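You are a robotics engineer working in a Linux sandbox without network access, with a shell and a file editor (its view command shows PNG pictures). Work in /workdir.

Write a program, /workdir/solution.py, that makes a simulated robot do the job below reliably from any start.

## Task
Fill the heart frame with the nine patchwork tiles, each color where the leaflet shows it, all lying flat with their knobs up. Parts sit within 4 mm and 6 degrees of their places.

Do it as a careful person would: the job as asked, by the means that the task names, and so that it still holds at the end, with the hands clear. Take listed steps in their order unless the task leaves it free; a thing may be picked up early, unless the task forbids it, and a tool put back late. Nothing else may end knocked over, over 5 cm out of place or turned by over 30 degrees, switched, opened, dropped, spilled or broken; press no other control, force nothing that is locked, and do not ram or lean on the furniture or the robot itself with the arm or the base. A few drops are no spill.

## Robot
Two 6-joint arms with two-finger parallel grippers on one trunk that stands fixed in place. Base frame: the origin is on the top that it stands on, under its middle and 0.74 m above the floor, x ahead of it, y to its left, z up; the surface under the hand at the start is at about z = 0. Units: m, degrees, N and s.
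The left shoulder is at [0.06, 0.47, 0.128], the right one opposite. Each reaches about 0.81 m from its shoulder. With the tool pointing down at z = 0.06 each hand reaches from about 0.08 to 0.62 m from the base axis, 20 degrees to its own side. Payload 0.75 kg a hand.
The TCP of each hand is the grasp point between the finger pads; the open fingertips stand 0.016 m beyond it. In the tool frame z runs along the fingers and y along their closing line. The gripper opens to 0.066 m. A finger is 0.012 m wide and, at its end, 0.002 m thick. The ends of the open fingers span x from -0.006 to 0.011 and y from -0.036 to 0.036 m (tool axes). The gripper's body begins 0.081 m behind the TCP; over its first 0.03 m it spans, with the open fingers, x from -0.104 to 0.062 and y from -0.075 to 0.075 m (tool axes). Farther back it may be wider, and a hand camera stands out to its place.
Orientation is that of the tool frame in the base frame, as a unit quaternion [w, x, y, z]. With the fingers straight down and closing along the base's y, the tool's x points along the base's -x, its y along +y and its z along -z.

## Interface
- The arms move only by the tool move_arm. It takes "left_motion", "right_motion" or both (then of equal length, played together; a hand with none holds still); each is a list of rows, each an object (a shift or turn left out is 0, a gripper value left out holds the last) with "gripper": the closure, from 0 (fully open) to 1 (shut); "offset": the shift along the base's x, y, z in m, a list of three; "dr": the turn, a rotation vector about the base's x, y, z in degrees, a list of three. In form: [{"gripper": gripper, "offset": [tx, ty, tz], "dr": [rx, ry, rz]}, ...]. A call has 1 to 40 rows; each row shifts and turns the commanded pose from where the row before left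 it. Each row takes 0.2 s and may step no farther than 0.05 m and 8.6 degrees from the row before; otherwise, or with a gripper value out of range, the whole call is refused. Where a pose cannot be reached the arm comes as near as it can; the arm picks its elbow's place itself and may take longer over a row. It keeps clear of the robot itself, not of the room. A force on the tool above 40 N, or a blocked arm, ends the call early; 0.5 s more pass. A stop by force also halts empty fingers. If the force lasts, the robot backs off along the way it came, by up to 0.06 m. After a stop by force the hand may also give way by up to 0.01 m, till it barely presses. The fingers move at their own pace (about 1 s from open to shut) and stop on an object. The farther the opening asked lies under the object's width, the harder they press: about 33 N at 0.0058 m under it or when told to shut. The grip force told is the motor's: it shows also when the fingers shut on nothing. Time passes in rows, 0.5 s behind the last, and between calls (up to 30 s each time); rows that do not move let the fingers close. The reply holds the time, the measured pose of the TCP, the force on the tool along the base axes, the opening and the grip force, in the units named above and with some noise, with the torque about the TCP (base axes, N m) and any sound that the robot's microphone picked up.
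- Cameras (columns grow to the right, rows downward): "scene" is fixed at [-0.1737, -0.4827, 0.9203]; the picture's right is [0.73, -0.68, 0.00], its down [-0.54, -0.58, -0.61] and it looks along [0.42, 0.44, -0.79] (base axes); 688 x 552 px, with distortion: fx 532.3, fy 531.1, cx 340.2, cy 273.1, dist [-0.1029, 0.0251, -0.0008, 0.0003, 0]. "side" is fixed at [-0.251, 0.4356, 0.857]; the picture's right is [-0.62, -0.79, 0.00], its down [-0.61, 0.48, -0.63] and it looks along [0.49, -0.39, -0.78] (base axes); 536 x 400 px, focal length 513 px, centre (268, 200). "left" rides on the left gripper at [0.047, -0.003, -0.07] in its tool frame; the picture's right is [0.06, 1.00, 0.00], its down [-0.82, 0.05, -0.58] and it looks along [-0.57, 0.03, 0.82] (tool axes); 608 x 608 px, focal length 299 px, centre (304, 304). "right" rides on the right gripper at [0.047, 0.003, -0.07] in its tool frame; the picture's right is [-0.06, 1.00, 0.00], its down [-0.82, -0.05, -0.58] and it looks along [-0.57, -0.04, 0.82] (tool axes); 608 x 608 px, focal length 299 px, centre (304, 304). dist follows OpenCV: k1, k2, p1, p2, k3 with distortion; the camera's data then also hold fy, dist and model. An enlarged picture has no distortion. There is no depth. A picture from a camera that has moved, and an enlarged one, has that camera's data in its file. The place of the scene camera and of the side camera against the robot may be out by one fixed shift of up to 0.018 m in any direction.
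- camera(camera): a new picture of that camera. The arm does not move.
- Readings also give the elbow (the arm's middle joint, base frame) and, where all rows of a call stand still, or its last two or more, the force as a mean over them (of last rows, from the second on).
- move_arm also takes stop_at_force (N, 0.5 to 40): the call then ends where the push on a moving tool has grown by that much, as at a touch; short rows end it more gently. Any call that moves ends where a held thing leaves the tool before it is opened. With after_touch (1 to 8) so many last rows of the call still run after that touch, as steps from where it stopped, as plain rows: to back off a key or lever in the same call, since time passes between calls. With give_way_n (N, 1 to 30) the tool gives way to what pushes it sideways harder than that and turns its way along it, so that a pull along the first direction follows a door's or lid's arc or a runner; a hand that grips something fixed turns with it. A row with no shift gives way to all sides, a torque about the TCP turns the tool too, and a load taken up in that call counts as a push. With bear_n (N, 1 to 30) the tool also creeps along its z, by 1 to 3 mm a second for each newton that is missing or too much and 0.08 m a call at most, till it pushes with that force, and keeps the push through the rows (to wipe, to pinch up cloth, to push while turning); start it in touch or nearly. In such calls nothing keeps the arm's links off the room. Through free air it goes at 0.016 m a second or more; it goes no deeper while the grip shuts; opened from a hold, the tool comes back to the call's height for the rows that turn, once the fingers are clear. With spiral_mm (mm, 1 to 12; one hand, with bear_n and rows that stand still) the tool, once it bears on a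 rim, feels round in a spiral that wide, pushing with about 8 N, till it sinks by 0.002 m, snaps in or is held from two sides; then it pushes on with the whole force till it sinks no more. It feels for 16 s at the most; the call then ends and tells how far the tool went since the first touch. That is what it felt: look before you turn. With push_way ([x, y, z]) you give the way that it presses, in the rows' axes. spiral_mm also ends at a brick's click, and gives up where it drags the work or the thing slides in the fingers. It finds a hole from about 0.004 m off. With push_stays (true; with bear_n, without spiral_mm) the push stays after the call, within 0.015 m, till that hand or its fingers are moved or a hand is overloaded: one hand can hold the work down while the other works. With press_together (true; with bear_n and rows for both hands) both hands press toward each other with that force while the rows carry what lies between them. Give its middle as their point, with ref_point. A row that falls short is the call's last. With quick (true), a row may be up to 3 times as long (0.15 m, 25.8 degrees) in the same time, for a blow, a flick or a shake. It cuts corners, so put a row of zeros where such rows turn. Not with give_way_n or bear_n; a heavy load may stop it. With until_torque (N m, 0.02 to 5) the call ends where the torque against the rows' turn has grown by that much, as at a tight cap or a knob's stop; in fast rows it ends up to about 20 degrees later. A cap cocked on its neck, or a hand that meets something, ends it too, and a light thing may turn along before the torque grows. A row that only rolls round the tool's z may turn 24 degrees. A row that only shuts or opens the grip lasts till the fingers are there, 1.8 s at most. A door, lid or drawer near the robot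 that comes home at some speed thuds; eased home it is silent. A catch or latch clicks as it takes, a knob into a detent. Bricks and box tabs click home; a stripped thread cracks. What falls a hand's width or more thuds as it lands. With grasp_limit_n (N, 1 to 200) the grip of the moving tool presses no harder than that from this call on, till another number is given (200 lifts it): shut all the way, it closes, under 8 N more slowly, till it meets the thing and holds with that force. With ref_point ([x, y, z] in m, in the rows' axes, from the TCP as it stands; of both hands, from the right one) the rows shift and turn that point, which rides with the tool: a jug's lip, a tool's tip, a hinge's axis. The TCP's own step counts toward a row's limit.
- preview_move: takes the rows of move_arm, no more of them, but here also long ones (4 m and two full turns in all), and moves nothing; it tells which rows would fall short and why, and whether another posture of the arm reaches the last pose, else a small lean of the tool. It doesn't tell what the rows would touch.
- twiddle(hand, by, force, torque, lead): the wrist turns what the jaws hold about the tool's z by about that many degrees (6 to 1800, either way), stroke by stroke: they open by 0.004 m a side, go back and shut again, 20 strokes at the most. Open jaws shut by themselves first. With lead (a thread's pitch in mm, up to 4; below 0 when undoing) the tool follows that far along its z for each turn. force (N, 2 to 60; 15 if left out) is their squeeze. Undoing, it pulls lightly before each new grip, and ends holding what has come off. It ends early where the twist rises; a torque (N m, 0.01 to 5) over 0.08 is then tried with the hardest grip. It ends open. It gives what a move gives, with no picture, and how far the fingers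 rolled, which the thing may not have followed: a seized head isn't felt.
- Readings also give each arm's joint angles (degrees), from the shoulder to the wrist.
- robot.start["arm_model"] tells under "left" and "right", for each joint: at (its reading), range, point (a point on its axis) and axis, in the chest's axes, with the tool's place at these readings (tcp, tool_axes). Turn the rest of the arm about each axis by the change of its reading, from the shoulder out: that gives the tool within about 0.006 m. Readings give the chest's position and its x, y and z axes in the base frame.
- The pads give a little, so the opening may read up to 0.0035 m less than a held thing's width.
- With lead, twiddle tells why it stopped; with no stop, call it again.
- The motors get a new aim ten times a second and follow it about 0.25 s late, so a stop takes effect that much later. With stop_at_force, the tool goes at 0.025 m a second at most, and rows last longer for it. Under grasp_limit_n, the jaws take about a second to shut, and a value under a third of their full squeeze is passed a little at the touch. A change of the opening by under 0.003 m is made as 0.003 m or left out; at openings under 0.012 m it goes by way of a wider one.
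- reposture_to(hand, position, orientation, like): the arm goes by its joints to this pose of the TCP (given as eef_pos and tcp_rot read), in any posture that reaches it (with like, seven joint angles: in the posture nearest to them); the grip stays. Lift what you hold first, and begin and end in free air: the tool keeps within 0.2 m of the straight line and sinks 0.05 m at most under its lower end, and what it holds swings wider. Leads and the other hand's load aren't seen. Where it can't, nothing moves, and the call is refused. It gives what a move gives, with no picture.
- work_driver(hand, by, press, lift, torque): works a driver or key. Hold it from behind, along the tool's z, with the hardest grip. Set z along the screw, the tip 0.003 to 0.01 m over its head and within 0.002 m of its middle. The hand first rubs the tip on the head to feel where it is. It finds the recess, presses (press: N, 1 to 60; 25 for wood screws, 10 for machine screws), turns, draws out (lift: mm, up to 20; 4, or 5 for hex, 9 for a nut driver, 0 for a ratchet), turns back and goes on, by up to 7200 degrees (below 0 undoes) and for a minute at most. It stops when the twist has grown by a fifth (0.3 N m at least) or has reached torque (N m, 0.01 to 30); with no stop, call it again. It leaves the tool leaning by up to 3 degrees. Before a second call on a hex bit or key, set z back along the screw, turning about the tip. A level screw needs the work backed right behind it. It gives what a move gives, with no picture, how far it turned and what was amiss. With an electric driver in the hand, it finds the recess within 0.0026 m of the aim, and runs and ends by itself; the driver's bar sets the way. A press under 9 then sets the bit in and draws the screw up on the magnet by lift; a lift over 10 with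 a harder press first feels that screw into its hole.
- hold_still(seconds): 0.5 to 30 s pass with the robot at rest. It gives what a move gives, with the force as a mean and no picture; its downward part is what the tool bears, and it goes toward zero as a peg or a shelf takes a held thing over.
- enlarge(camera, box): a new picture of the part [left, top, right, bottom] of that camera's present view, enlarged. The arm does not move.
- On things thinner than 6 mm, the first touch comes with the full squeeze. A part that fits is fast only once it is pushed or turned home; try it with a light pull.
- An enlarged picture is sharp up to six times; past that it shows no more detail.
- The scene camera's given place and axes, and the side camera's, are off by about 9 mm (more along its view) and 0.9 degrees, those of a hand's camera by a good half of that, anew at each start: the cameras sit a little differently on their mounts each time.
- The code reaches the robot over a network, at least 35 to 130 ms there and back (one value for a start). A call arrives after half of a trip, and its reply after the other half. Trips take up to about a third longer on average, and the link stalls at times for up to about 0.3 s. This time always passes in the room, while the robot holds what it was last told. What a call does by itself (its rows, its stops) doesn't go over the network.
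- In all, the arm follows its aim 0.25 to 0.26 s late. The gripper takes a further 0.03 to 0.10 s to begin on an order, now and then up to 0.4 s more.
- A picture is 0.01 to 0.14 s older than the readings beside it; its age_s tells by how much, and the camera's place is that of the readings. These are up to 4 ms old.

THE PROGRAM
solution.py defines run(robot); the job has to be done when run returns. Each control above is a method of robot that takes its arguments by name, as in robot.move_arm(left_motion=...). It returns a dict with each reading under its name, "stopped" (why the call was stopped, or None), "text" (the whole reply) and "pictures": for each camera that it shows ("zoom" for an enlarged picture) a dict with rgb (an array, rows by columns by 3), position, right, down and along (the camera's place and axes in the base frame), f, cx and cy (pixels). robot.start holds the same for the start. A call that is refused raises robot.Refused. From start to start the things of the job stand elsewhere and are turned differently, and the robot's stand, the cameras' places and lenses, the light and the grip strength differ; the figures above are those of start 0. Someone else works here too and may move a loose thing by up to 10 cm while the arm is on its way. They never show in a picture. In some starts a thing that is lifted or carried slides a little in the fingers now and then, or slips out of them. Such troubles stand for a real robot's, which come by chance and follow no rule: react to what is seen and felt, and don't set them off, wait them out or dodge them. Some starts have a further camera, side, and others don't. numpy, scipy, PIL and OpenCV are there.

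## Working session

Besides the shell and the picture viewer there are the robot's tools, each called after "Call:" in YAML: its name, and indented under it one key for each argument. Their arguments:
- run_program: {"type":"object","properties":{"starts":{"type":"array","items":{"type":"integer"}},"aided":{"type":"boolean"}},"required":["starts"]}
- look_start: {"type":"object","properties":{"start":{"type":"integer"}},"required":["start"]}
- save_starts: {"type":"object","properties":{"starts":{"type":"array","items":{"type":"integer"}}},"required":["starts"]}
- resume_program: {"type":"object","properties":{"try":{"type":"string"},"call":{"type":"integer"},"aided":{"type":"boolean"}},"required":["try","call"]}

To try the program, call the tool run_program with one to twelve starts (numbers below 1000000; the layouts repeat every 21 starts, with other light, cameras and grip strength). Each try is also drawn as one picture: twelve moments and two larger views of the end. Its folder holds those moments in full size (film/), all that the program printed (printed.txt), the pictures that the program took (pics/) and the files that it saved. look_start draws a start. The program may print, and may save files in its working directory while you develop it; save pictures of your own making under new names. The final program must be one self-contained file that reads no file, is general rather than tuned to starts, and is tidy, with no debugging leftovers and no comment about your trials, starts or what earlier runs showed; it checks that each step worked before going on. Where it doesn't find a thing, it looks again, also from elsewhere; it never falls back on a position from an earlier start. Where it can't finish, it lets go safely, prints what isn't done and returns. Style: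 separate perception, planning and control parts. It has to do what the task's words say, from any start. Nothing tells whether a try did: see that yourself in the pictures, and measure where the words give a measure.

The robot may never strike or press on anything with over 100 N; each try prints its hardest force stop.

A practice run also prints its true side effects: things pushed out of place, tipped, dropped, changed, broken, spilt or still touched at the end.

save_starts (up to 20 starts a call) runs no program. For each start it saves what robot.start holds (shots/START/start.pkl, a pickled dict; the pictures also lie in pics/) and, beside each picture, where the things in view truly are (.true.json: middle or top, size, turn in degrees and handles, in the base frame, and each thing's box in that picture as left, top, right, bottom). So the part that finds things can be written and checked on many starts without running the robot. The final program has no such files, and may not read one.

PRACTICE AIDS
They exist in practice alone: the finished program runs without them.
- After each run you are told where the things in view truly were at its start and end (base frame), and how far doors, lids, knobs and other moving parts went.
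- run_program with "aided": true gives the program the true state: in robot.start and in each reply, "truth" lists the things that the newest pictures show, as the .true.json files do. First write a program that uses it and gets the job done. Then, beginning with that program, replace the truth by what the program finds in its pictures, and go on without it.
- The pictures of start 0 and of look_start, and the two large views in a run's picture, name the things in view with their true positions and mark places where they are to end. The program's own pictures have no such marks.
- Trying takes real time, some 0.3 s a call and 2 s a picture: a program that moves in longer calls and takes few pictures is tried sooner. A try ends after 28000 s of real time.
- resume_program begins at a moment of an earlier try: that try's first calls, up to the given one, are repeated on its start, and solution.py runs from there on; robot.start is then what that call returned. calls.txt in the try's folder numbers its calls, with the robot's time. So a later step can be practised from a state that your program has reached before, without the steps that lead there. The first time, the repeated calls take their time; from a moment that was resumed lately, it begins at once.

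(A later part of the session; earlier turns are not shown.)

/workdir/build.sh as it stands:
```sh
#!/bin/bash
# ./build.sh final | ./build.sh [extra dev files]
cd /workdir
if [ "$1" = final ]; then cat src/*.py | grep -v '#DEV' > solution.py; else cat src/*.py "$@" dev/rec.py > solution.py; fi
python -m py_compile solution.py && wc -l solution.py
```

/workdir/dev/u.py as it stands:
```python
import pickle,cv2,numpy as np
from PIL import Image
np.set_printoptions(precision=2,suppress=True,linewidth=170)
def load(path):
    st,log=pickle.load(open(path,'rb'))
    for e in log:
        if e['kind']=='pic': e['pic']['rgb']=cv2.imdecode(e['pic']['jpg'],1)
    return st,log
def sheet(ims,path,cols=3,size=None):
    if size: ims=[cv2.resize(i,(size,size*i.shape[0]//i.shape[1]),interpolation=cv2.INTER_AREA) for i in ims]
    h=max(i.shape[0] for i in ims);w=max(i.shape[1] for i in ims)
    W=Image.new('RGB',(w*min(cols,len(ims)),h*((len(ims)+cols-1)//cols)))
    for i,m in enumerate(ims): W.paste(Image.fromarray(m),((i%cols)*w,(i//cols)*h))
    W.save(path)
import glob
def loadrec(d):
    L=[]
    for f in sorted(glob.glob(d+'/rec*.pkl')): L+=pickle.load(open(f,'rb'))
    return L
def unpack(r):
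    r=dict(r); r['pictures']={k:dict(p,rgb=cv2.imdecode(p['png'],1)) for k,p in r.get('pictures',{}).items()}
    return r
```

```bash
            room = np.minimum(room, LEAFLET_LENGTH * LEAFLET_SLOPE[0] + 0.03 - x)
        return room

    def _room_among(self, points, tile, knobs_only=False):
        """Distance from the frame and from the tiles other than this one."""
        local = apply(inverse(self.belief.pose(FRAME)), points)
        room = np.maximum(np.abs(heart_distance(local) - RIM_OUTER / 2) - RIM_OUTER / 2
                          if knobs_only else heart_distance(local) - RIM_OUTER, 4 * local[..., 2])
        for other in TILES:
            if other != tile and self.belief.knows(other):
                local = apply(inverse(self.belief.pose(other)), points)
                room = np.minimum(room, np.maximum(KNOB.distance(local), local[..., 2] - KNOB_HEIGHT)
                                  if knobs_only else tile_shape(other).distance(local))
        return room

    def strain(self, side, tools):
        """A cost for each tool pose that grows near the joints' ends and near obstacles."""
        linkage = self.belief.linkages[side]
        read = pose(30 * MM * UP) @ self._as_read(side, tools[:, :3, 3].mean(0)) @ tools
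        hull = apply_each(tools, HAND_HULL)
        return (shortfall(linkage.leeway(linkage.angles(read)), 22 * DEG, 6 * DEG).sum(1)
                + 3 * shortfall(self._room_around(hull).min(1), 50 * MM, 5 * MM)
                + shortfall(hull[..., 2].min(1), 80 * MM, 45 * MM))

    def _grasp_costs(self, side, tile, tile_pose, grasps):
        tools = tile_pose @ grasps
        room = self._room_among(apply_each(tools, finger_hull(TIGHT_OPENING)), tile, knobs_only=True)
        return self.strain(side, tools) + 3 * shortfall(room.min(1), 9 * MM, -3 * MM)

    def opening_for(self, tile, tool):
        room = self._room_among(apply(tool, finger_hull(LOOSE_OPENING)), tile, knobs_only=True)
        return LOOSE_OPENING if room.min() > 6 * MM else TIGHT_OPENING

    def _resting_places(self, tile):
        """Free, level places for a tile, those first that both arms reach most easily."""
        radius = tile_shape(tile).radius
        heights = np.full(self.ground.shape, np.nan)
        for height, support in ((0.0, radius + 6 * MM), (BOARD_THICKNESS, 22 * MM)):
            disc = np.float32(np.linalg.norm(grid_points(support, CELL), axis=-1) < support)
            share = cv2.filter2D(np.float32(self.ground == height), -1, disc / disc.sum())
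            heights[share > 0.96] = height
        places = (WORK_AREA + (heights[..., None] + TILE_THICKNESS) * UP)[::3, ::3].reshape(-1, 3)
        places = places[np.isfinite(places[:, 2])]
        places = places[(self._room_among(places, tile) > radius + 10 * MM)
                        & (self._room_around(places) > radius + 30 * MM)]
        stretch = np.max([np.linalg.norm(places - linkage.shoulder, axis=1)
                          for linkage in self.belief.linkages.values()], axis=0)
        chosen = []
        for place in places[np.argsort(stretch)]:
            if len(chosen) < 8 and all(np.linalg.norm(place - other) > 35 * MM for other in chosen):
                chosen.append(place)
        return [flat_pose(*place, yaw * DEG) for place in chosen for yaw in range(0, 360, 45)]

    def next_move(self, tile, slot, whim=0.0, put_down=False):
        """The cheapest way to bring a lying or held tile on toward its slot, or None.
        Whim adds chance to the choice, so that a new attempt goes another way."""
        belief = self.belief
        frame, holder = belief.pose(FRAME), belief.carrier[tile]
        leaning = (LEANS / (10 * DEG))**2

        def to_slot(side, grasps):
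            return [(self._grasp_costs(side, tile, frame @ target, grasps), target) for target in slot.poses()]

        if holder in SIDES:
            takes = {holder: (inverse(belief.local[tile])[None], np.zeros(1))}
        else:
            takes = {side: (GRASPS, self._grasp_costs(side, tile, belief.pose(tile), GRASPS) + leaning
                            + whim * self.random.random(len(GRASPS))) for side in SIDES}
        moves = []

        def consider(side, costs, target, into_frame):
            grasps, taking = takes[side]
            best = np.argmin(taking + costs)
            moves.append(Move((taking + costs)[best], side, grasps[best], target, into_frame))

        for side in () if put_down else takes:
            for costs, target in to_slot(side, takes[side][0]):
                consider(side, costs, target, True)
        if not moves or min(move.cost for move in moves) > RELAY_COST:
            finish = {side: leaning + np.min([costs for costs, _ in to_slot(side, GRASPS)], axis=0)
                      for side in SIDES}
            last = min(SIDES, key=lambda side: finish[side].min())
            for rest in self._resting_places(tile):
                onward = (self._grasp_costs(last, tile, rest, GRASPS) + finish[last]).min()
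                onward = RELAY_COST + (min(onward, 20) if holder in SIDES else onward)
                for side, (grasps, taking) in takes.items():
                    if np.isfinite(taking.min() + onward):
                        consider(side, self._grasp_costs(side, tile, rest, grasps) + onward, rest, False)
        return min((move for move in moves if np.isfinite(move.cost)),
                   key=lambda move: move.cost, default=None)

    def vantage(self, side, point, distance, roll=None):
        """A tool pose that shows a point from above, in the part of the picture that the
        fingers leave free, if possible with the wrist rolled so; None if there is none."""
        linkage = self.belief.linkages[side]
        if roll is None:
            roll = linkage.angles(self.belief.read[side])[5]
        back = pose(-self.belief.seat(side)[:3, 3] - distance * CLEAR_SIGHT)
        tools = np.array([pose(point, self._outward_lean(side, point, lean * DEG)
                               @ turn(UP * yaw * DEG) @ FINGERS_DOWN) @ back
                          for lean in range(-12, 42, 6) for yaw in range(0, 360, 15)])
        slant = np.arccos(-tools[:, 2, :3] @ CLEAR_SIGHT)
        costs = (self.strain(side, tools) + (slant / (20 * DEG))**2
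                 + np.abs(linkage.angles(tools)[:, 5] - roll) / (60 * DEG))
        return tools[costs.argmin()] if np.isfinite(costs.min()) else None

    def nearer_side(self, point):
        return min(SIDES, key=lambda side: np.linalg.norm(point - self.belief.linkages[side].shoulder))

    def parked(self, side):
        shoulder = self.belief.linkages[side].shoulder
        return pose(shoulder * [1, 0.85, 0] + [0.24, 0, 0.2], FINGERS_DOWN)

    def _glide(self, side, a, b):
        """Tool poses along a straight line, turning the way that the wrist allows."""
        linkage = self.belief.linkages[side]
        first, last = linkage.angles(a), linkage.angles(b)
        swing = abs((last - first) @ [1, 0, 0, 0, 0, -1]) + np.arccos(min(a[:3, 2] @ b[:3, 2], 1))
        count = int(max(np.linalg.norm(b[:3, 3] - a[:3, 3]) / (30 * MM), swing / (8 * DEG))) + 1
        return [pose(a[:3, 3] + share * (b - a)[:3, 3], linkage.tool(first + share * (last - first))[:3, :3])
                for share in np.arange(1, count + 1) / count]

    def route(self, side, goal):
        """Read tool poses that lead to a true pose: up, across above all knobs, and down.
        Where the hand would pass too near something, it turns over open ground instead."""
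        as_read = self._as_read(side, goal[:3, 3])
        start = self.belief.read[side]
        end = self.belief.reading_for(side, self.within_reach(side, goal, as_read))
        high = [shifted(read, UP * max(TRAVEL_HEIGHT - true[2, 3], 0))
                for read, true in ((start, self.belief.pose(side)), (end, goal))]
        hub = self.parked(side)[:3, 3] * [0.95, 0.6, 0] + UP * max(high[0][2, 3], high[1][2, 3])
        routes = []
        for detour in ([], [pose(hub, tool[:3, :3]) for tool in high]):
            stops = [start, high[0], *detour, high[1], end]
            stops[1:-1] = [self.within_reach(side, stop, np.eye(4)) for stop in stops[1:-1]]
            tools = np.array([tool for a, b in zip(stops, stops[1:]) for tool in self._glide(side, a, b)])
            room = self._room_around(apply_each(inverse(as_read) @ tools, HAND_HULL)).min()
            routes.append((min(room, 30 * MM) - 2 * MM * len(detour), tools))
        return max(routes, key=lambda route: route[0])[1]

    def gaps(self, tile, place):
        """The gaps to the rim and to each tile in the frame, for a level pose in frame axes."""
        shape = tile_shape(tile)
        outline = apply(place, at_height(shape.core, 0))
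        gaps = {FRAME: RIM_INNER - TILE_CORNER - heart_distance(outline).max()}
        for other in self.belief.riders(FRAME):
            if other != tile:
                gaps[other] = gap_between(shape, tile_shape(other), inverse(place) @ self.belief.local[other])
        return gaps

    def entry(self, tile, target):
        """The pose near the target at which the tile has the most room to go down."""
        def moved(step):
            return target @ flat_pose(step[0] * MM, step[1] * MM, 0, step[2] * DEG)

        def tightness(step):
            gaps = np.array(list(self.gaps(tile, moved(step)).values()))
            return np.exp(-gaps / (0.6 * MM)).sum() + step**2 @ [0.015, 0.015, 0.05]

        simplex = np.vstack([np.zeros(3), np.eye(3)])
        return moved(minimize(tightness, np.zeros(3), method="Nelder-Mead",
                              options={"initial_simplex": simplex, "xatol": 0.02, "fatol": 0.001}).x)
EOF
python - <<'EOF'
p='/workdir/src/e_arm.py';s=open(p).read()
a=s.index('    def _angles(self');b=s.index('    def _send')
s=s[:a]+'''    def _angles(self, tool):
        """The joint angles that the arm reads when its tool has that true pose."""
        return self.linkage.angles(self.belief.reading_for(self.side, tool))

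    def _present_lag(self):
        return self.linkage.angles(self.belief.read[self.side]) - self.linkage.angles(self.command)

'''+s[b:]
s=s.replace("        self.lag = np.zeros(6)\n","        self.lag = np.zeros(6)\n        self.arrivals = 0\n")
s+='''
    def grip(self, opening):
        self._send([{"gripper": 1 - opening / FULL_OPENING}, {}])

    def travel(self, route):
        self.arrivals = 0
        self._play(self.linkage.angles(route) - self.lag)

    def arrive(self, goal):
        """Comes to a pose in free air from just above it, as exactly as the joints allow."""
        top, end = (self._angles(shifted(goal, height * UP)) - self.lag for height in (18 * MM, 0))
        sway = [top + self.SWAY * (1 - k / 15) * np.cos(k * np.pi / 2) for k in range(-1, 16)]
        self._play(sway + list(np.linspace(top, end, 4)[1:]))
        self.arrivals += 1
        self.lag += (self._present_lag() - self.lag) / min(self.arrivals, 2.5)

    def shift(self, offset):
        """Moves on from the present command, slowly, by an offset in the room's axes."""
        now = self.linkage.angles(self.command)
        end = self._angles(shifted(self.tool, offset)) - self._present_lag()
        self._play(np.linspace(now, end, int(np.linalg.norm(offset) / (6 * MM)) + 2)[1:])

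    def rub(self, goal, radius, twist):
        """Circles round a pose and closes in on it, so that a held thing feels its way there."""
        fades = np.r_[np.linspace(0.5, 1, 6), np.linspace(1, 0.25, 18), 0]
        path = []
        for k, fade in enumerate(fades):
            phase = k * np.pi / 3
            place = goal[:3, 3] + fade * radius * np.array([np.cos(phase), np.sin(phase), 0])
            axes = turn(UP * fade * twist * np.cos(1.5 * phase)) @ goal[:3, :3]
            path.append(self._angles(pose(place, axes)) - self.lag)
        self._play(path)
'''
open(p,'w').write(s)
EOF
cat > src/f_job.py <<'EOF'


# ======================================================================================
# Control 2: the job, step by step
# ======================================================================================

LOOKOUTS = [(0.33, -0.29), (0.31, -0.01), (0.33, 0.29), (0.17, 0.24), (0.17, -0.24),
            (0.48, 0.33), (0.48, -0.33), (0.24, 0.01), (0.13, -0.1), (0.13, 0.1),
            (0.42, -0.12), (0.42, 0.12), (0.36, -0.5), (0.36, 0.5), (0.58, -0.4), (0.58, 0.4)]
LEAFLET_VIEWS = [(0.30, -0.06, 0.24, 42), (0.30, 0.06, 0.24, 42), (0.26, -0.16, 0.28, 38),
                 (0.26, 0.16, 0.28, 38), (0.22, -0.08, 0.30, 30), (0.36, -0.12, 0.22, 50)]
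NUDGED = np.diag(spread(1.0, 0.02, 0.02, 1.0)**2)
PUSHED = np.diag(spread(6, 1.5, 4, 6)**2)
FRAME_PUSHED = np.diag(spread(5, 0.1, 0.1, 2)**2)
SLID = np.diag(np.r_[np.array([2, 0.3, 2.5]) * MM, np.array([0.7, 6, 7]) * DEG]**2)
LIES_FLAT = spread(100, 0.05, 0.05, 100)
PRESS = 9 * MM


class Job:
    def __init__(self, robot):
        self.robot = robot
        self.belief = Belief(robot.start, {side: Linkage(robot.start, side) for side in SIDES})
        self.eyes = Eyes(self.belief)
        self.planner = Planner(self.belief, self.eyes.ground)
        self.arms = {side: Arm(robot, side, self.belief) for side in SIDES}
        self.slots = {}
        self.frame_lost = True
        self.parked = set()

    # ---- moving and looking ----

    def park(self, side):
        if side not in self.parked:
            self.arms[side].travel(self.planner.route(side, self.planner.parked(side)))
            self.parked.add(side)

    def go(self, side, tool):
        self.park(SIDES[side == "left"])
        self.parked.discard(side)
        self.arms[side].travel(self.planner.route(side, tool))

    def held(self, side):
        return next(iter(self.belief.riders(side)), None)

    def look(self, side, tile=None):
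        """Takes a picture and checks on the held tile, the frame, and the tiles in view.
        Things that are not at their places are given up as lost."""
        belief, eyes = self.belief, self.eyes
        data = self.robot.camera(camera=side)["pictures"][side]
        picture = eyes.accept(data, side, self.arms[side].opening)
        try: #DEV
          return self._look(side, tile, picture) #DEV
        finally: dbg_picture(self, picture) #DEV
    def _look(self, side, tile, picture): #DEV
        belief, eyes = self.belief, self.eyes #DEV
        held = self.held(side)
        if held:
            about_pads = adjoint(inverse(belief.local[held]) @ pose(PAD_MIDDLE))
            if not any(eyes.track(picture, held, scale * about_pads @ SLID @ about_pads.T, least_match=0.8)
                       for scale in (1, 6)):
                raise Setback(f"the {held} tile doesn't sit right in the fingers")
        if not self.frame_lost:
            there = eyes.track(picture, FRAME, least_seen=0.1)
            if there is False and not eyes.track(picture, FRAME, FRAME_PUSHED, 0.2, 0.85):
                self.frame_lost = True
        if tile and not eyes.track(picture, tile, PUSHED, 0.3, 0.85):
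            belief.forget(tile)
        for other in belief.riders(None) + ([] if self.frame_lost else belief.riders(FRAME)):
            if other != tile:
                eyes.track(picture, other, least_seen=0.3 if belief.carrier[other] else 0.6, least_match=0.85)
        return picture

    def look_over(self, side, point, distance, roll=None, tile=None):
        """Looks at a point from above and searches the picture for all that is missing."""
        tool = self.planner.vantage(side, point, distance, roll)
        if tool is None:
            return None
        self.go(side, tool)
        if not self.held(side) and self.arms[side].opening < FULL_OPENING - MM:
            self.arms[side].grip(FULL_OPENING)
        picture = self.look(side, tile)
        self.discover(picture)
        self.eyes.map_ground(picture)
        return picture

    def discover(self, picture):
        belief = self.belief
        if self.frame_lost and self.eyes.find_frame(picture):
            self.frame_lost = False
            dbg('found frame', belief.pose(FRAME)[:3,3]*1e3) #DEV
        for tile in self.eyes.find_tiles(picture, [tile for tile in TILES if not belief.knows(tile)]):
            dbg('found', tile, belief.pose(tile)[:3,3]*1e3, tilt_of(belief.pose(tile))/DEG) #DEV
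            if not self.frame_lost and heart_distance(belief.pose(tile, FRAME)[:3, 3]) < RIM_OUTER:
                belief.hand_over(tile, FRAME)

    def search(self, tiles):
        """Looks round, from more and more places, till the frame and these tiles are found."""
        for (distance, roll), (x, y) in product(((0.35, 0), (0.26, 80 * DEG)), LOOKOUTS):
            if not self.frame_lost and all(map(self.belief.knows, tiles)):
                break
            point = np.array([x, y, BOARD_THICKNESS])
            side = self.planner.nearer_side(point)
            waist = self.belief.linkages[side].angles(pose(point, FINGERS_DOWN))[0]
            self.look_over(side, point, distance, 0.6 * waist + roll)
        return not self.frame_lost and all(map(self.belief.knows, tiles))

    def read_leaflet(self):
        for x, y, z, lean in LEAFLET_VIEWS:
            side = self.planner.nearer_side(np.array([x, y, z]))
            self.go(side, pose((x, y, z), turn([0, -lean * DEG, 0]) @ FINGERS_DOWN))
            layout = self.eyes.read_leaflet(self.look(side))
            if layout:
                self.slots = dict(zip(layout, SLOTS))
                dbg('leaflet', layout, self.belief.pose(LEAFLET)[:3,3]*1e3) #DEV
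                return

    # ---- judging ----

    def rise_of(self, tile):
        """How far the tile's highest corner stands above that of a tile lying in the frame."""
        corners = apply(self.belief.pose(tile, FRAME), at_height(tile_shape(tile).corners, 0))
        return corners[:, 2].max() + POCKET_DEPTH - TILE_THICKNESS

    def is_home(self, tile):
        if not self.belief.knows(tile) or self.belief.carrier[tile] != FRAME:
            return False
        errors = [inverse(target) @ self.belief.local[tile] for target in self.slots[tile].poses()]
        return self.rise_of(tile) < 4 * MM and any(
            np.hypot(*error[:2, 3]) < 3.3 * MM and abs(yaw_of(error)) < 4 * DEG for error in errors)

    # ---- handling a tile ----

    def pick(self, tile, move):
        belief, arm = self.belief, self.arms[move.side]
        planned = belief.pose(tile)

        def above(height):
            return belief.pose(tile) @ shifted(move.grasp, height * UP)

        def miss():
            """Looks at the tile; returns where the pads are from their aim, in its axes."""
            picture = self.look(arm.side, tile)
            if not belief.knows(tile):
                self.discover(picture)
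                raise Setback(f"the {tile} tile is not where it was")
            return apply(belief.pose(arm.side, tile), PAD_MIDDLE) - GRIP_HEIGHT * UP

        self.go(arm.side, shifted(above(30 * MM), 50 * MM * UP))
        miss()
        if tilt_of(inverse(planned) @ belief.pose(tile)) > 8 * DEG:
            raise Setback(f"the {tile} tile lies at another slant than it seemed")
        arm.grip(self.planner.opening_for(tile, above(0)))
        for _ in range(4):
            arm.arrive(above(30 * MM))
            off = miss()
            dbg('  pick hover', off*1e3) #DEV
            if np.hypot(*off[:2]) < 1.8 * MM:
                break
        for _ in range(3):
            if off[2] > 2 * MM:
                arm.shift(-belief.pose(tile)[:3, :3] @ off)
                off = apply(belief.pose(arm.side, tile), PAD_MIDDLE) - GRIP_HEIGHT * UP
        off = miss()
        dbg('  pick down', off*1e3) #DEV
        if np.hypot(*off[:2]) > 4 * MM or off[2] > 6 * MM:
            raise Setback(f"the fingers did not get round the {tile} tile's knob")
        arm.grip(0.0)
        dbg('  grip', arm.opening*1e3) #DEV
        if not KNOB_RADIUS < arm.opening < 2 * KNOB_RADIUS + 2 * MM:
            raise Setback(f"the fingers missed the {tile} tile's knob")
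        if belief.carrier[tile] == FRAME:
            self.expect_nudges()
        belief.hand_over(tile, arm.side)
        belief.loosen(tile, np.diag(spread(1.5, 0.5, 2, 3)**2))
        arm.shift(30 * MM * UP)
        self.look(arm.side)
        dbg('  in hand', pose_motion(move.grasp @ belief.local[tile])*np.r_[[1e3]*3,[1/DEG]*3]) #DEV

    def expect_nudges(self):
        for tile in self.belief.riders(FRAME):
            self.belief.loosen(tile, NUDGED)
        self.belief.loosen(FRAME, NUDGED / 4)

    def tool_for(self, tile, place, within=None):
        """The tool pose that brings the held tile to a pose."""
        return self.belief.pose(within) @ place @ inverse(self.belief.local[tile])

    def let_go(self, arm, tile, carrier):
        self.belief.hand_over(tile, carrier)
        self.belief.loosen(tile, np.diag(spread(1, 2, 2.5, 1.5)**2))
        arm.grip(TIGHT_OPENING)
        arm.shift(45 * MM * UP)

    def put_down(self, tile, move):
        arm = self.arms[move.side]
        self.go(arm.side, self.tool_for(tile, shifted(move.target, 60 * MM * UP)))
        self.look(arm.side)
        arm.arrive(self.tool_for(tile, shifted(move.target, 15 * MM * UP)))
        for _ in range(3):
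            before = arm.tool[2, 3]
            drop = max(self.belief.pose(tile)[2, 3] - move.target[2, 3], 0) + PRESS
            arm.shift(-drop * UP)
            dbg('  put down', drop*1e3, (before-arm.tool[2,3])*1e3, self.belief.pose(tile)[:3,3]*1e3) #DEV
            if before - arm.tool[2, 3] < drop - 0.7 * PRESS:
                break
        self.let_go(arm, tile, None)

    def line_up(self, arm, tile, target):
        """Holds the tile just over its gap, so that it would go straight in."""
        belief, planner = self.belief, self.planner
        for attempt in range(7):
            entry = planner.entry(tile, target)
            height = TILE_THICKNESS + (6 if arm.arrivals else 12) * MM
            arm.arrive(self.tool_for(tile, shifted(entry, height * UP), FRAME))
            self.look_at_frame(arm.side)
            now = belief.pose(tile, FRAME)
            best, room = (min(planner.gaps(tile, place).values()) for place in (entry, levelled(now, 0)))
            dbg('  hover', pose_motion(inverse(entry)@now)*np.r_[[1e3]*3,[1/DEG]*3], 'room', room*1e3, 'of', best*1e3) #DEV
            if (room > min(best - (0.4 + 0.1 * attempt) * MM, 1.1 * MM) and tilt_of(now) < 1.5 * DEG
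                    and np.hypot(*(now - entry)[:2, 3]) < 2 * MM):
                break
        return entry

    def look_at_frame(self, side):
        self.look(side)
        if self.frame_lost:
            raise Setback("the frame is not where it was")

    def insert(self, tile, move):
        belief, arm = self.belief, self.arms[move.side]

        def is_down():
            self.expect_nudges()
            self.look_at_frame(arm.side)
            dbg('  down?', pose_motion(inverse(move.target)@belief.pose(tile, FRAME))*np.r_[[1e3]*3,[1/DEG]*3], 'rise', self.rise_of(tile)*1e3, np.array(arm.reply[arm.side+'_ft_force'])) #DEV
            return self.rise_of(tile) < 4.5 * MM

        self.go(arm.side, self.tool_for(tile, shifted(move.target, 55 * MM * UP), FRAME))
        self.look_at_frame(arm.side)
        for attempt in range(3):
            entry = self.line_up(arm, tile, move.target)
            arm.shift((entry[2, 3] - belief.pose(tile, FRAME)[2, 3] - PRESS) * UP)
            if is_down():
                break
            arm.rub(self.tool_for(tile, shifted(entry, -PRESS * UP), FRAME),
                    (7 + 2 * attempt) * MM, 2 * DEG)
            if is_down():
                break
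            arm.shift(35 * MM * UP)
            self.look_at_frame(arm.side)
        else:
            raise Setback(f"the {tile} tile won't go into its gap")
        snug = shifted(move.target, self.slots[tile].snug - 0.5 * PRESS * UP)
        arm.rub(self.tool_for(tile, snug, FRAME), 5 * MM, DEG)
        is_down()
        self.let_go(arm, tile, FRAME)
        self.inspect(arm.side, tile)

    def inspect(self, side, tile):
        """Looks at a tile that was laid into the frame, and at those round it."""
        belief = self.belief
        middle = (HEART_MIDDLE + belief.local[tile][:3, 3]) / 2
        self.look_over(side, apply(belief.pose(FRAME), middle), 0.23, tile=tile)
        if belief.knows(tile) and belief.carrier[tile] == FRAME and self.rise_of(tile) < 4 * MM:
            dbg('  rise', self.rise_of(tile)*1e3) #DEV
            belief.pin(tile, levelled(belief.local[tile], TILE_THICKNESS - POCKET_DEPTH), LIES_FLAT)
        dbg_state(self) #DEV

    def advance(self, tile, setbacks):
        """Does the next thing that brings a tile nearer its slot."""
        belief, slot = self.belief, self.slots[tile]
        if not self.search([tile]):
            raise Setback(f"the frame or the {tile} tile can't be found")
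        if self.is_home(tile):
            return
        if belief.carrier[tile] not in SIDES:
            move = self.planner.next_move(tile, slot, whim=min(setbacks, 3))
            if move is None:
                belief.forget(tile)
                raise Setback(f"no hand can bring the {tile} tile to its place")
            dbg('PICK', tile, move.side, move.cost, 'lean', np.arcsin(move.grasp[2,0])/DEG, move.into_frame, belief.pose(tile)[:3,3]*1e3, tilt_of(belief.pose(tile))/DEG) #DEV
            self.pick(tile, move)
        move = self.planner.next_move(tile, slot)
        if move is None:
            raise Setback(f"the hand can't bring the {tile} tile any farther")
        dbg(' CARRY', tile, move.cost, move.into_frame, move.target[:3,3]*1e3) #DEV
        (self.insert if move.into_frame else self.put_down)(tile, move)

    def recover(self):
        """Gets the hands into a known state after a setback."""
        for side, arm in self.arms.items():
            tile = self.held(side)
            if tile:
                arm.grip(0.0)
                if arm.opening < KNOB_RADIUS / 2:
                    self.belief.forget(tile)
            if not self.held(side) and arm.opening < TIGHT_OPENING - 3 * MM:
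                arm.grip(TIGHT_OPENING)

    def fill(self):
        setbacks = dict.fromkeys(self.slots, 0)
        for _ in range(60):
            todo = [tile for tile in self.slots if not self.is_home(tile) and setbacks[tile] < 4]
            if not todo:
                break
            tile = self.held("left") or self.held("right") or todo[0]
            if setbacks[tile] >= 4: break #DEV
            try:
                self.advance(tile, setbacks[tile])
            except Setback as setback:
                print("Setback:", setback)
                setbacks[tile] += 1
                self.recover()

    def run(self):
        self.search(TILES)
        self.read_leaflet()
        self.fill()
        for side in SIDES:
            self.park(side)
        print("Not done:", [tile for tile in self.slots if not self.is_home(tile)])


def run(robot):
    Job(robot).run()
EOF
python - <<'EOF'
p='/workdir/dev/rec.py';s=open(p).read()
a=s.index('def dbg(');b=s.index('def run(')
s=s[:a]+'''_LOG=[None]
_print=print
def _w(*a):
    if _LOG[0] is None: _LOG[0]=open('log.txt','w')
    _print(*a,file=_LOG[0],flush=True)
def print(*a):
    _print(*a); _w('>>',*a)
def dbg(*a):
    _w('[%d]'%_REC[0].count,*[np.array2string(np.asarray(x),precision=1,suppress_small=True,max_line_width=200,floatmode='fixed') if isinstance(x,(np.ndarray,float,np.floating)) else x for x in a])
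def dbg_picture(job,p):
    import os
    fits=getattr(p,'fits',[])
    dbg('    pic',' '.join('%s%s:%d/%d/%.0f%s'%('' if f.ok else '!',n[:3],f.seen*100,f.match*100,f.maha,'J' if f.jumped else '') for n,f,v in fits if f.seen>0.1))
    im=np.uint8(p.rgb.clip(0,255)).copy()
    cs,_=cv2.findContours(p.covered,cv2.RETR_EXTERNAL,cv2.CHAIN_APPROX_SIMPLE);cv2.drawContours(im,cs,-1,(0,100,255),1)
    for name,fit,view in fits:
        if fit.motion is None: continue
        now=view@motion_pose(fit.motion);e=MODELS[name].edges(inverse(now)[:3,3],p.focal)
        uv=p.project(apply(now,e.points));col=(0,255,0) if fit.ok else (255,0,255)
        for u in uv[p.shows(uv)&~job.eyes._hider(p.side,name)(now,e.points)]: im[int(round(u[1])),int(round(u[0]))]=col
    cv2.imwrite('ov%03d.jpg'%_REC[0].count,im[...,::-1],[1,90,cv2.IMWRITE_JPEG_SAMPLING_FACTOR,0x111111])
def dbg_state(job):
    out=[]
    for t in job.belief.riders(FRAME):
        T=job.belief.local[t];S=min(job.slots[t].poses(),key=lambda S:abs(yaw_of(inverse(S)@T)))
        out.append('%s(%.1f %.1f %.1fd)'%(t[:3],*((T-S)[:2,3]*1e3),yaw_of(inverse(S)@T)/DEG))
    dbg('STATE',*out,job.belief.pose(FRAME)[:3,3]*1e3,yaw_of(job.belief.pose(FRAME))/DEG)
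'''+s[b:]
s=s.replace("cv2.imencode('.png',p.pop('rgb'))[1]","cv2.imencode('.png',p.pop('rgb'))[1]")
s=s.replace("if 'sound' in k or 'heard' in k or 'short' in k: print(","if 'sound' in k or 'hear' in k or 'short' in k or 'reach' in k: dbg(")
open(p,'w').write(s)
EOF
./build.sh; df -h /workdir | tail -1
```

```text
1761 solution.py
/dev/vda        252G  1.8G   80G   3% /
```

Call:
run_program:
  starts: [0]
  aided: true

```text
start 0: the program ran to its end; ended at 896 s after 405 calls; force stops 0; side effects: none; picture: runs/009_start0/film.png
truly, at the start (base frame, m): heart frame middle [0.328, 0.0, 0.024], turned -89.0 degrees; square tile middle [0.33, -0.225, 0.024], turned -130.0 degrees; trapezoid tile middle [0.434, 0.28, 0.024], turned -44.0 degrees; slanted tile middle [0.171, -0.272, 0.021], turned 7.0 degrees; triangle tile middle [0.178, 0.205, 0.024], turned -71.0 degrees; quarter tile middle [0.506, -0.374, 0.022], turned -123.0 degrees; quarter tile middle [0.196, 0.313, 0.024], turned 87.0 degrees; quarter tile middle [0.314, 0.315, 0.024], turned -44.0 degrees; wedge tile middle [0.432, -0.204, 0.024], turned -29.0 degrees; wedge tile middle [0.32, 0.203, 0.024], turned 21.0 degrees; patchwork project board middle [0.329, 0.0, 0.005], turned -89.0 degrees; patchwork leaflet middle [0.595, 0.006, 0.133], turned -89.0 degrees
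truly, at the end (base frame, m): heart frame middle [0.328, 0.0, 0.024], turned -89.0 degrees; square tile middle [0.268, -0.001, 0.044], turned -179.0 degrees; trapezoid tile middle [0.343, -0.051, 0.044], turned -89.0 degrees; slanted tile middle [0.341, 0.024, 0.044], turned -89.0 degrees; triangle tile middle [0.319, 0.074, 0.044], turned -89.0 degrees; quarter tile middle [0.366, 0.086, 0.044], turned -89.0 degrees; quarter tile middle [0.401, 0.05, 0.044], turned -88.0 degrees; quarter tile middle [0.405, -0.048, 0.044], turned -88.0 degrees; wedge tile middle [0.395, -0.084, 0.044], turned -88.0 degrees; wedge tile middle [0.347, -0.085, 0.044], turned -88.0 degrees; patchwork project board middle [0.329, 0.0, 0.005], turned -89.0 degrees
Setback: the frame is not where it was
Setback: the frame is not where it was
Setback: the red tile is not where it was
Setback: the frame is not where it was
Not done: []
wall 814 cpu 58
```

```bash
cd /workdir && head -70 runs/009_start0/log.txt | cut -c1-170
```

```text
[3]     pic 
[3] found scarlet [ 342.7 -240.0   16.3] 3.4
[3] found green [ 447.6 -229.0   17.1] 3.9
[5]     pic sca:83/100/2 gre:100/95/2
[5] found frame [321.4   1.1  37.4]
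[5] found brown [183.7 199.4  15.7] 0.2
[8]     pic fra:30/100/2 !bro:53/100/1
[8] found white [427.7 282.5  17.8] 1.3
[8] found red [324.9 319.8  16.6] 1.7
[8] found purple [329.7 211.3  15.1] 2.7
[10]     pic fra:56/100/1 !whi:45/100/1 bro:100/100/1 red:83/100/1 pur:100/100/1
[10] found cream [198.4 312.9  17.1] 0.8
[13]     pic fra:73/98/1 sca:100/100/1 gre:97/100/0
[13] found teal [ 177.4 -270.9   16.1] 5.7
[16]     pic fra:16/100/0 whi:100/100/0 !red:26/100/0
[19]     pic fra:28/100/1 !sca:58/100/1 gre:100/95/1
[19] found pink [ 512.7 -370.4   18.0] 7.4
[21]     pic fra:46/100/2 !sca:28/100/0 gre:92/100/1
[21] leaflet ('scarlet', 'white', 'teal', 'brown', 'pink', 'cream', 'red', 'purple', 'green') [512.5  -2.5   0.0]
[21] PICK scarlet right 0.0 lean 0.0 True [ 334.3 -226.0   18.9] 1.5
[23]     pic sca:100/100/1 gre:94/100/0
[26]     pic sca:77/100/2 gre:92/100/1
[26]   pick hover [ 0.5 -2.9 37.9]
[28]     pic sca:75/100/2 gre:91/100/1
[28]   pick hover [-0.6  0.1 30.2]
[30]     pic sca:67/98/1
[30]   pick down [-1.0 -0.1  0.2]
[31]   grip 14.6
[33]     pic sca:61/100/0 gre:92/98/1
[33]   in hand [ 1.5  0.1 -0.2 -0.0 -1.2 -0.5]
[33]  CARRY scarlet 0.0 True [-35.0 -35.0  -0.5]
[35]     pic sca:61/97/1 fra:31/100/2
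[37]     pic sca:60/100/7J fra:31/99/1
[37]   hover [-0.3 -0.8 14.5 -0.1  0.3  0.3] room 1.0 of 2.0
[39]     pic sca:60/100/0 fra:31/98/0
[39]   hover [ 0.7  0.2 14.2  0.1 -0.1  0.2] room 2.1 of 2.0
[41]     pic sca:60/100/5 fra:32/99/1
[41]   down? [1.9 0.8 0.1 0.4 0.1 0.0] rise 0.4 [-2.1 -4.0 16.0]
[43]     pic sca:60/100/11J fra:32/100/0
[43]   down? [ 1.8  0.6  0.2  0.6  0.0 -0.0] rise 0.5 [-0.4 -0.6 10.3]
[48]     pic fra:94/100/1 sca:100/100/1 !tea:24/100/1 gre:88/100/0
[48]   rise 0.5
[48] STATE sca(1.8 -0.0 -0.0d) [323.9  -2.2  38.6] -43.9
[48] PICK white left 0.8 lean -8.0 True [429.6 279.5  17.6] 1.1
[51]     pic whi:100/100/1 !red:12/100/0 !pur:39/100/1
[54]     pic whi:87/100/1 !pur:14/100/1
[54]   pick hover [-0.2 -0.4 33.3]
[56]     pic whi:74/100/1
[56]   pick down [-0.9 -0.3  0.6]
[57]   grip 14.6
[59]     pic whi:74/100/1 !red:13/100/1
[59]   in hand [ 0.7 -0.1  0.2 -0.5 -0.9  0.4]
[59]  CARRY white 0.2 True [ 38.9 -15.6  -0.5]
[61]     pic whi:74/97/1 fra:19/98/1 sca:57/100/1
[63]     pic whi:74/100/1 fra:17/100/1 sca:45/100/1
[63]   hover [ 1.1  0.8  7.3  0.3  0.7 -0.0] room 1.3 of 1.8
[65]     pic whi:74/100/2 fra:19/100/1 sca:43/100/0
[65]   down? [ 3.8  1.8  0.6  0.2  0.1 -0.1] rise 0.8 [ 1.4 -1.6 10.9]
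[67]     pic whi:72/100/14J fra:18/100/1 sca:45/100/3
[67]   down? [-1.5  0.9  0.5  0.1  0.1 -0.5] rise 0.6 [0.4 0.1 0.3]
[72]     pic fra:72/100/1 whi:100/100/0 tea:81/100/3 gre:85/96/0 sca:95/100/1
[72]   rise 0.9
[72] STATE sca(-1.0 -0.1 -0.4d) whi(-1.7 0.6 -0.7d) [324.0  -1.8  38.8] -43.9
[72] PICK teal right 0.4 lean 4.0 True [ 177.6 -271.3   16.1] 15.6
[75]     pic tea:100/100/2
[78]     pic tea:83/100/2
[78]   pick hover [-0.7 -1.7 38.4]
[80]     pic tea:78/100/2
[80]   pick hover [ 1.4  1.1 28.9]
[82]     pic tea:79/100/2
```

View /workdir/runs/009_start0/film.png

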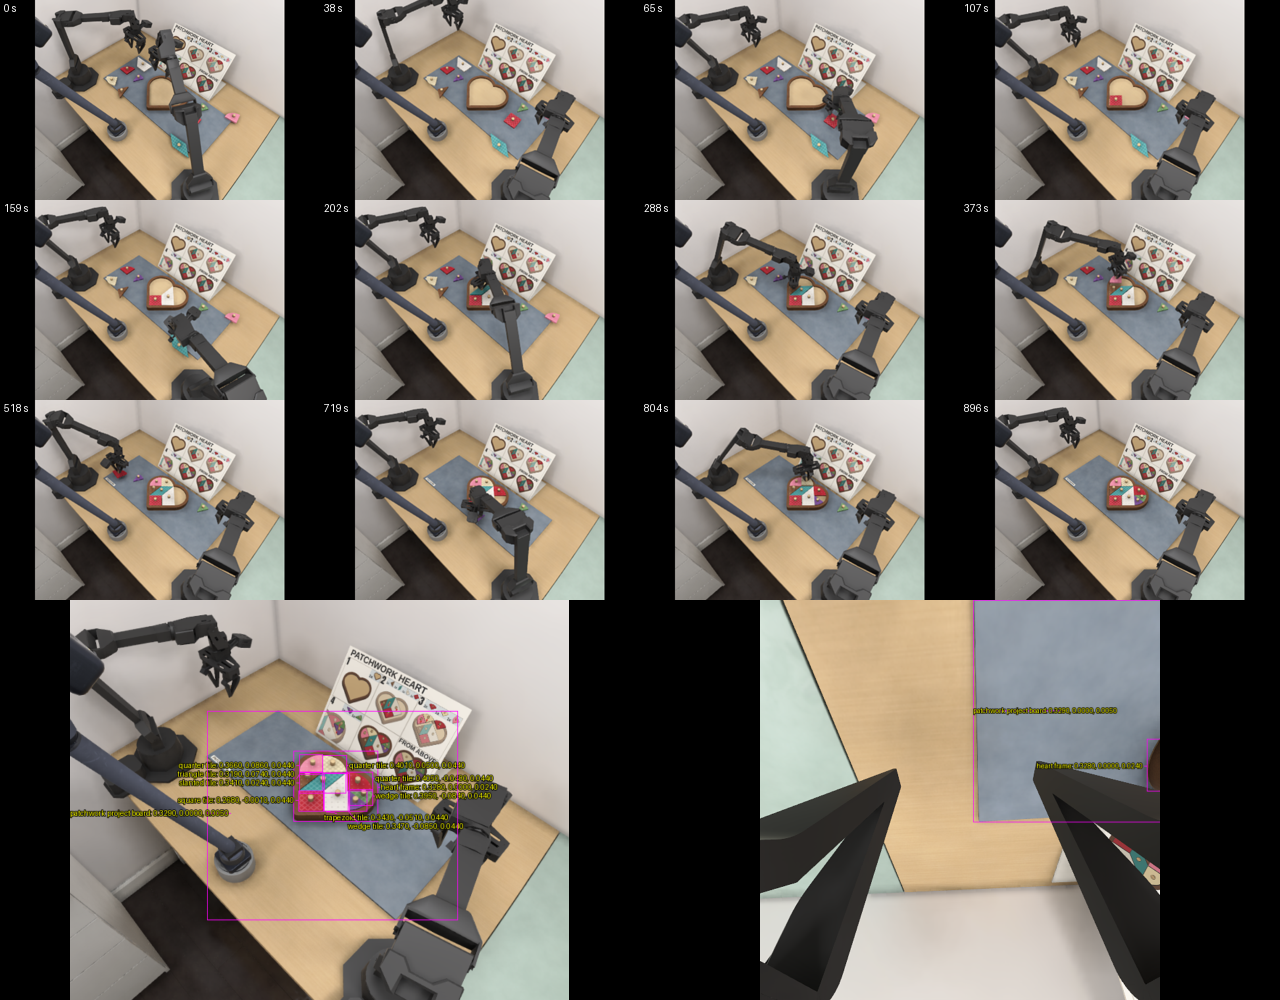

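```bash
cd /workdir; mkdir -p bak && cp -r src bak/v1; tail -n +70 runs/009_start0/log.txt | grep -v -e ' pic ' -e 'pick hover' -e ' grip' -e 'pick down' | cut -c1-230; grep -B3 Setback runs/009_start0/log.txt | cut -c1-200
```

```text
[87]   in hand [ 1.3 -1.5  0.1  0.1  0.1 -1.0]
[87]  CARRY teal 0.4 True [-0.0 35.0 -0.5]
[91]   hover [ 3.5  1.1  4.6 -6.1 -6.5 -1.2] room -0.5 of 1.6
[93]   hover [ 2.2 -2.3  7.3  5.3  3.6 -0.5] room -1.4 of 1.7
[95]   hover [ 1.1 -1.9  7.4 -0.3  0.1  0.1] room -0.5 of 1.7
[97]   hover [-0.5 -0.4 11.2  0.0 -0.1  0.4] room 1.6 of 1.7
[99]   down? [-1.6  3.1  1.0  0.7  0.0  0.0] rise 1.4 [ 0.1 -1.0 13.5]
[101]   down? [-0.8  0.1  1.0  0.6 -0.2  1.7] rise 1.7 [-0.7 -0.6  7.0]
[106]   rise 2.0
[106] STATE sca(-1.2 -0.1 0.2d) whi(1.7 -1.1 -1.0d) tea(-0.6 0.0 1.5d) [323.8  -3.0  38.5] -43.9
[106] PICK brown left 0.0 lean 0.0 True [188.4 196.6  17.6] 0.2
[119]   in hand [ 0.1 -0.2 -0.8  0.6  0.5 -0.0]
[119]  CARRY brown 0.0 True [-46.7  46.7  -0.5]
>> Setback: the frame is not where it was
[127] found frame [324.1  -1.5  38.1]
[127]  CARRY brown 0.0 True [-46.7  46.7  -0.5]
[132]   hover [ 0.3  0.5 14.8  0.3  0.0  0.4] room 1.8 of 1.6
[134]   down? [ 1.8  2.8  0.4  0.6 -0.3  0.8] rise 0.9 [-2.0  1.5 16.4]
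[136]   down? [ 1.6  2.1 -0.0  0.5 -0.3  0.1] rise 0.4 [0.8 0.4 9.6]
[141]   rise 2.5
[141] STATE sca(-0.9 -0.1 0.0d) whi(1.9 -0.9 -0.9d) tea(-0.3 0.3 1.5d) bro(1.5 2.4 -0.3d) [324.2  -2.2  38.4] -44.0
[141] PICK pink right 2.9 lean 0.0 False [ 512.0 -371.6   18.4] 7.5
[152]   in hand [-0.2  0.1  0.3 -0.0  1.6 -0.3]
[152]  CARRY pink 2.9 False [202.5 -87.5  17.0]
[156]   put down 26.2 19.2 [200.4 -90.9  15.0]
[158] PICK pink left 0.6 lean 4.0 True [200.4 -90.9  15.0] 1.4
[169]   in hand [-0.2  0.4 -1.2  0.9  1.2  0.5]
[169]  CARRY pink 0.0 True [-29.7  99.7  -0.5]
[173]   hover [-0.1 -0.3 32.2 -1.5  0.1  0.2] room -0.3 of -0.1
[175]   hover [-0.6  1.2 13.5  0.0 -0.0 -0.0] room -0.7 of -0.1
[177]   hover [ 0.3  0.6 13.6  0.1 -0.0 -0.0] room -0.4 of -0.1
[179]   down? [ 1.6 -0.6 -0.4 -0.3 -0.1 -0.8] rise -0.2 [-3.3  3.9 15.6]
[181]   down? [ 1.6 -0.7 -0.3 -1.4 -0.4 -1.3] rise 0.8 [-0.9  0.8  8.9]
[186]   rise 0.6
[186] STATE sca(-0.8 -0.2 0.2d) whi(2.0 -1.0 -0.9d) tea(-0.4 0.2 1.5d) bro(1.5 2.3 -0.4d) pin(1.0 1.5 -1.7d) [324.5  -1.3  38.2] -43.9
[186] PICK cream left 0.0 lean 0.0 True [198.9 312.5  18.2] 0.4
[196]   in hand [-0.8  0.1 -0.5 -0.4 -1.1  0.8]
[196]  CARRY cream 0.1 True [29.7 99.7 -0.5]
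>> Setback: the frame is not where it was
[205] found frame [324.1  -0.7  37.8]
[205]  CARRY cream 0.1 True [29.7 99.7 -0.5]
[210]   hover [-0.8 -0.0  1.5 -0.0  0.7 -0.0] room -0.6 of -0.3
[212]   down? [ 1.2  0.7  0.9 -0.2 -0.1 -0.3] rise 1.1 [-0.8  2.6 10.1]
[214]   down? [ 2.0 -1.8  0.7 -0.5 -0.6 -1.8] rise 1.3 [ 0.0 -1.1  5.6]
[219]   rise 1.6
[219] STATE sca(-1.3 -0.0 0.1d) whi(1.7 -0.9 -0.9d) tea(-0.6 -1.6 -0.6d) bro(1.1 2.6 -0.8d) pin(0.5 1.4 -1.2d) cre(1.9 -2.0 -2.1d) [322.9  -0.8  38.1] -43.8
[219] PICK red left 2.9 lean 4.0 False [327.2 318.4  18.0] 0.4
[224] found red [263.5 306.7  17.5] 1.1
>> Setback: the red tile is not where it was
[224] PICK red left 2.9 lean -4.0 False [263.5 306.7  17.5] 1.1
[236]   in hand [ 1.2  0.6  0.2 -0.4 -1.4  0.6]
[236]  CARRY red 2.7 False [202.5 -87.5  17.0]
[240]   put down 15.1 5.9 [204.3 -89.9  17.1]
[242] PICK red right 0.2 lean 4.0 True [204.3 -89.9  17.1] 0.2
[253]   in hand [ 1.3 -0.8  0.2 -1.2  0.1 -0.2]
[253]  CARRY red 0.0 True [99.7 29.7 -0.5]
>> Setback: the frame is not where it was
[278] found frame [324.3  -2.1  37.6]
[278]  CARRY red 0.0 True [99.7 29.7 -0.5]
[283]   hover [ 0.4  0.0 12.2  0.1 -1.1 -0.5] room -0.1 of 0.0
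[285]   down? [ 0.5 -1.0  1.0  0.8 -0.9 -1.3] rise 1.5 [-2.2 -1.6 15.2]
[287]   down? [ 0.8  0.1  0.9  0.9 -0.2 -0.6] rise 1.4 [-3.9 -4.3  3.7]
[292]   rise 0.5
[292] STATE sca(-0.8 -0.3 -0.1d) whi(1.8 -0.9 -0.5d) tea(-0.4 -1.8 -0.5d) bro(1.1 2.7 -0.8d) pin(0.9 1.2 -1.1d) cre(2.1 -2.0 -2.0d) red(1.2 -0.3 -0.8d) [324.2  -2.3  38.0] -44.0
[292] PICK purple left 2.7 lean 4.0 False [330.6 210.1  18.3] 0.2
[305]   in hand [ 0.1 -0.8  1.5  0.0 -0.3  0.3]
[305]  CARRY purple 2.5 False [202.5 -80.0  17.0]
[309]   put down 19.6 10.3 [206.1 -80.9  17.2]
[316] found frame [324.0  -1.1  37.7]
[316] PICK purple right 0.0 lean 0.0 True [205.4 -82.5  16.7] 1.1
[326]   in hand [-0.2 -0.7 -0.9 -1.5 -0.4  0.2]
[326]  CARRY purple 0.0 True [ 87.4 -42.0  -0.5]
[330]   hover [-2.2  2.5 18.9 -0.1  1.3 -0.1] room -0.9 of 1.0
[332]   hover [ 0.4 -0.4 12.5 -0.1 -0.1  0.2] room 0.4 of 0.9
[334]   down? [-2.0  1.3 -0.3  2.2  0.1 -0.4] rise 0.9 [-3.0 -4.1 18.7]
[336]   down? [-1.7  2.0 -1.3  1.8  0.4  0.6] rise -0.4 [1.8 1.6 9.7]
[341]   rise 0.2
[341] STATE sca(-0.5 -0.3 -0.0d) whi(2.0 -1.0 -0.5d) tea(0.0 -1.9 -0.5d) bro(1.8 2.5 -0.6d) pin(1.1 1.2 -1.2d) cre(2.6 -2.3 -2.3d) red(1.4 -0.3 -0.8d) pur(1.5 1.6 0.7d) [323.4  -1.7  38.4] -43.9
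[341] PICK cream left 0.1 lean 0.0 True [414.2  46.1  38.2] 0.2
[355]   in hand [-0.2  0.6  1.1 -0.4  1.2 -0.2]
[355]  CARRY cream 0.0 True [29.7 99.7 -0.5]
[359]   hover [ 0.9 -0.0 21.1 -0.3 -0.5 -0.1] room 0.3 of 1.1
[361]   hover [ 0.4 -1.4 16.0 -0.2 -0.2  0.2] room 0.5 of 1.1
[363]   hover [-0.2 -0.7 14.4 -0.2 -0.1 -0.2] room 1.0 of 1.1
[365]   down? [ 0.6 -1.3  0.3 -0.1 -0.5 -1.3] rise 0.7 [ 0.5 -0.4 12.7]
[367]   down? [ 0.1 -0.9  0.8 -0.0 -0.4  0.5] rise 1.0 [ 1.7 -1.4  4.7]
[372]   rise 1.3
[372] STATE sca(-1.3 -0.2 0.0d) whi(1.3 -0.6 -0.6d) tea(-0.6 -1.5 -0.6d) bro(0.9 2.2 -0.5d) pin(-0.6 1.1 -0.4d) cre(-0.0 -0.6 0.6d) red(0.6 0.1 -0.5d) pur(1.2 1.7 0.7d) [323.4  -1.4  38.2] -43.9
[372] PICK green right 0.0 lean 0.0 True [ 438.6 -214.4   18.7] 0.4
[385]   in hand [-0.8  1.2  0.6  0.2  0.4 -0.1]
[385]  CARRY green 0.0 True [112.0 -17.4  -0.5]
[389]   hover [ 0.2 -0.7 16.9  0.5  0.2 -0.1] room -0.6 of 0.1
[391]   hover [ 0.8 -0.9 13.5 -5.5 -2.8 -0.8] room -1.2 of 0.1
[393]   hover [-1.0  0.7 15.7  4.4  2.3  1.2] room -1.6 of 0.1
[395]   hover [ 0.3  0.2 14.3 -0.1 -0.0 -0.1] room -0.1 of 0.1
[397]   down? [-0.1  1.2  0.2  0.2  0.3  0.5] rise 0.3 [-2.5 -2.2 16.8]
[399]   down? [-0.8  2.0 -0.2  0.7  0.4 -0.0] rise 0.2 [-0.1 -0.2 10.2]
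[404]   rise 0.0
[404] STATE sca(-1.3 -0.2 -0.1d) whi(1.0 -1.0 -0.4d) tea(-1.3 -1.7 -0.5d) bro(0.8 2.1 -0.5d) pin(-0.7 1.1 -0.4d) cre(0.7 -0.6 0.3d) red(0.8 1.2 -0.1d) pur(1.1 1.6 0.7d) gre(1.1 0.6 0.3d) [323.7  -1.5  38.0] -43.8
>> Not done: []
>> wall 814 cpu 58
[119]   in hand [ 0.1 -0.2 -0.8  0.6  0.5 -0.0]
[119]  CARRY brown 0.0 True [-46.7  46.7  -0.5]
[121]     pic bro:60/100/1 !pur:24/100/1
>> Setback: the frame is not where it was
--
[196]   in hand [-0.8  0.1 -0.5 -0.4 -1.1  0.8]
[196]  CARRY cream 0.1 True [29.7 99.7 -0.5]
[198]     pic cre:63/100/0
>> Setback: the frame is not where it was
--
[221]     pic red:100/100/2 pur:100/100/1
[224]     pic !red:84/49/9 pur:65/100/1
[224] found red [263.5 306.7  17.5] 1.1
>> Setback: the red tile is not where it was
--
[253]   in hand [ 1.3 -0.8  0.2 -1.2  0.1 -0.2]
[253]  CARRY red 0.0 True [99.7 29.7 -0.5]
[255]     pic red:65/98/2
>> Setback: the frame is not where it was
```

```bash
cd /workdir && grep -e '!fra' -e '^.3[89][0-9].*pic' runs/009_start0/log.txt | cut -c1-150; cat > dev/sh.py <<'EOF'
import sys,cv2
from u import sheet
d=sys.argv[1];n=sys.argv[2:]
ims=[cv2.putText(cv2.imread(f'/workdir/runs/{d}/ov{int(k):03d}.jpg')[...,::-1].copy(),k,(5,20),0,0.7,(255,255,0),2)[:480] for k in n]
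sheet(ims,'/workdir/tmp/a.png',3 if len(n)!=4 else 2,size=None if len(n)<=4 else 480)
EOF
python dev/sh.py 009_start0 389 391 111 89
```

```text
[119]     pic bro:60/100/1 !fra:52/81/1 !fra:52/87/6 !cre:53/100/1
[191]     pic !fra:27/77/0 !fra:27/77/3 cre:89/98/2 !red:45/100/1
[253]     pic red:65/98/1 !fra:40/74/0 !fra:40/74/1
[302]     pic !fra:26/83/1 !fra:27/81/4 pur:66/100/8
[380]     pic fra:42/96/1 gre:81/98/5
[380]   pick hover [ 0.3 -0.4 28.5]
[382]     pic fra:50/79/1 gre:49/100/5
[382]   pick down [-0.2 -1.5  0.5]
[385]     pic gre:50/100/2 fra:44/84/1
[387]     pic gre:50/97/0 fra:17/100/2 !sca:22/100/0 whi:62/100/2 tea:32/100/1 !bro:19/100/0 !pin:16/100/0 pur:100/100/2
[389]     pic gre:52/100/1 fra:15/98/2 whi:31/100/1 !tea:12/100/0 !red:12/100/1 pur:100/100/1
[391]     pic gre:52/100/12J fra:15/98/1 !whi:29/100/1 !tea:10/100/0 !red:12/100/1 pur:100/100/0
[393]     pic gre:52/97/6J fra:15/100/1 whi:31/100/1 !tea:12/100/0 !red:13/100/1 pur:100/100/0
[395]     pic gre:52/100/0 fra:14/100/1 whi:31/100/1 !tea:12/100/0 !red:15/92/1 pur:100/97/0
[397]     pic gre:52/100/1 fra:16/100/0 !whi:25/100/0 !red:15/100/1 pur:100/100/0
[399]     pic gre:52/100/4 fra:15/98/0 !whi:25/100/0 !red:15/92/1 pur:98/100/0[ WARN:0@0.036] global loadsave.cpp:275 findDecoder imread_('/workdir/runs/009_start0/ov111.jpg'): can't open/read file: check file path/integrity
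Traceback (most recent call last):
  File "/workdir/dev/sh.py", line 4, in <module>
    ims=[cv2.putText(cv2.imread(f'/workdir/runs/{d}/ov{int(k):03d}.jpg')[...,::-1].copy(),k,(5,20),0,0.7,(255,255,0),2)[:480] for k in n]
                     ~~~~~~~~~~~~~~~~~~~~~~~~~~~~~~~~~~~~~~~~~~~~~~~~~~~^^^^^^^^^^
TypeError: 'NoneType' object is not subscriptable
```

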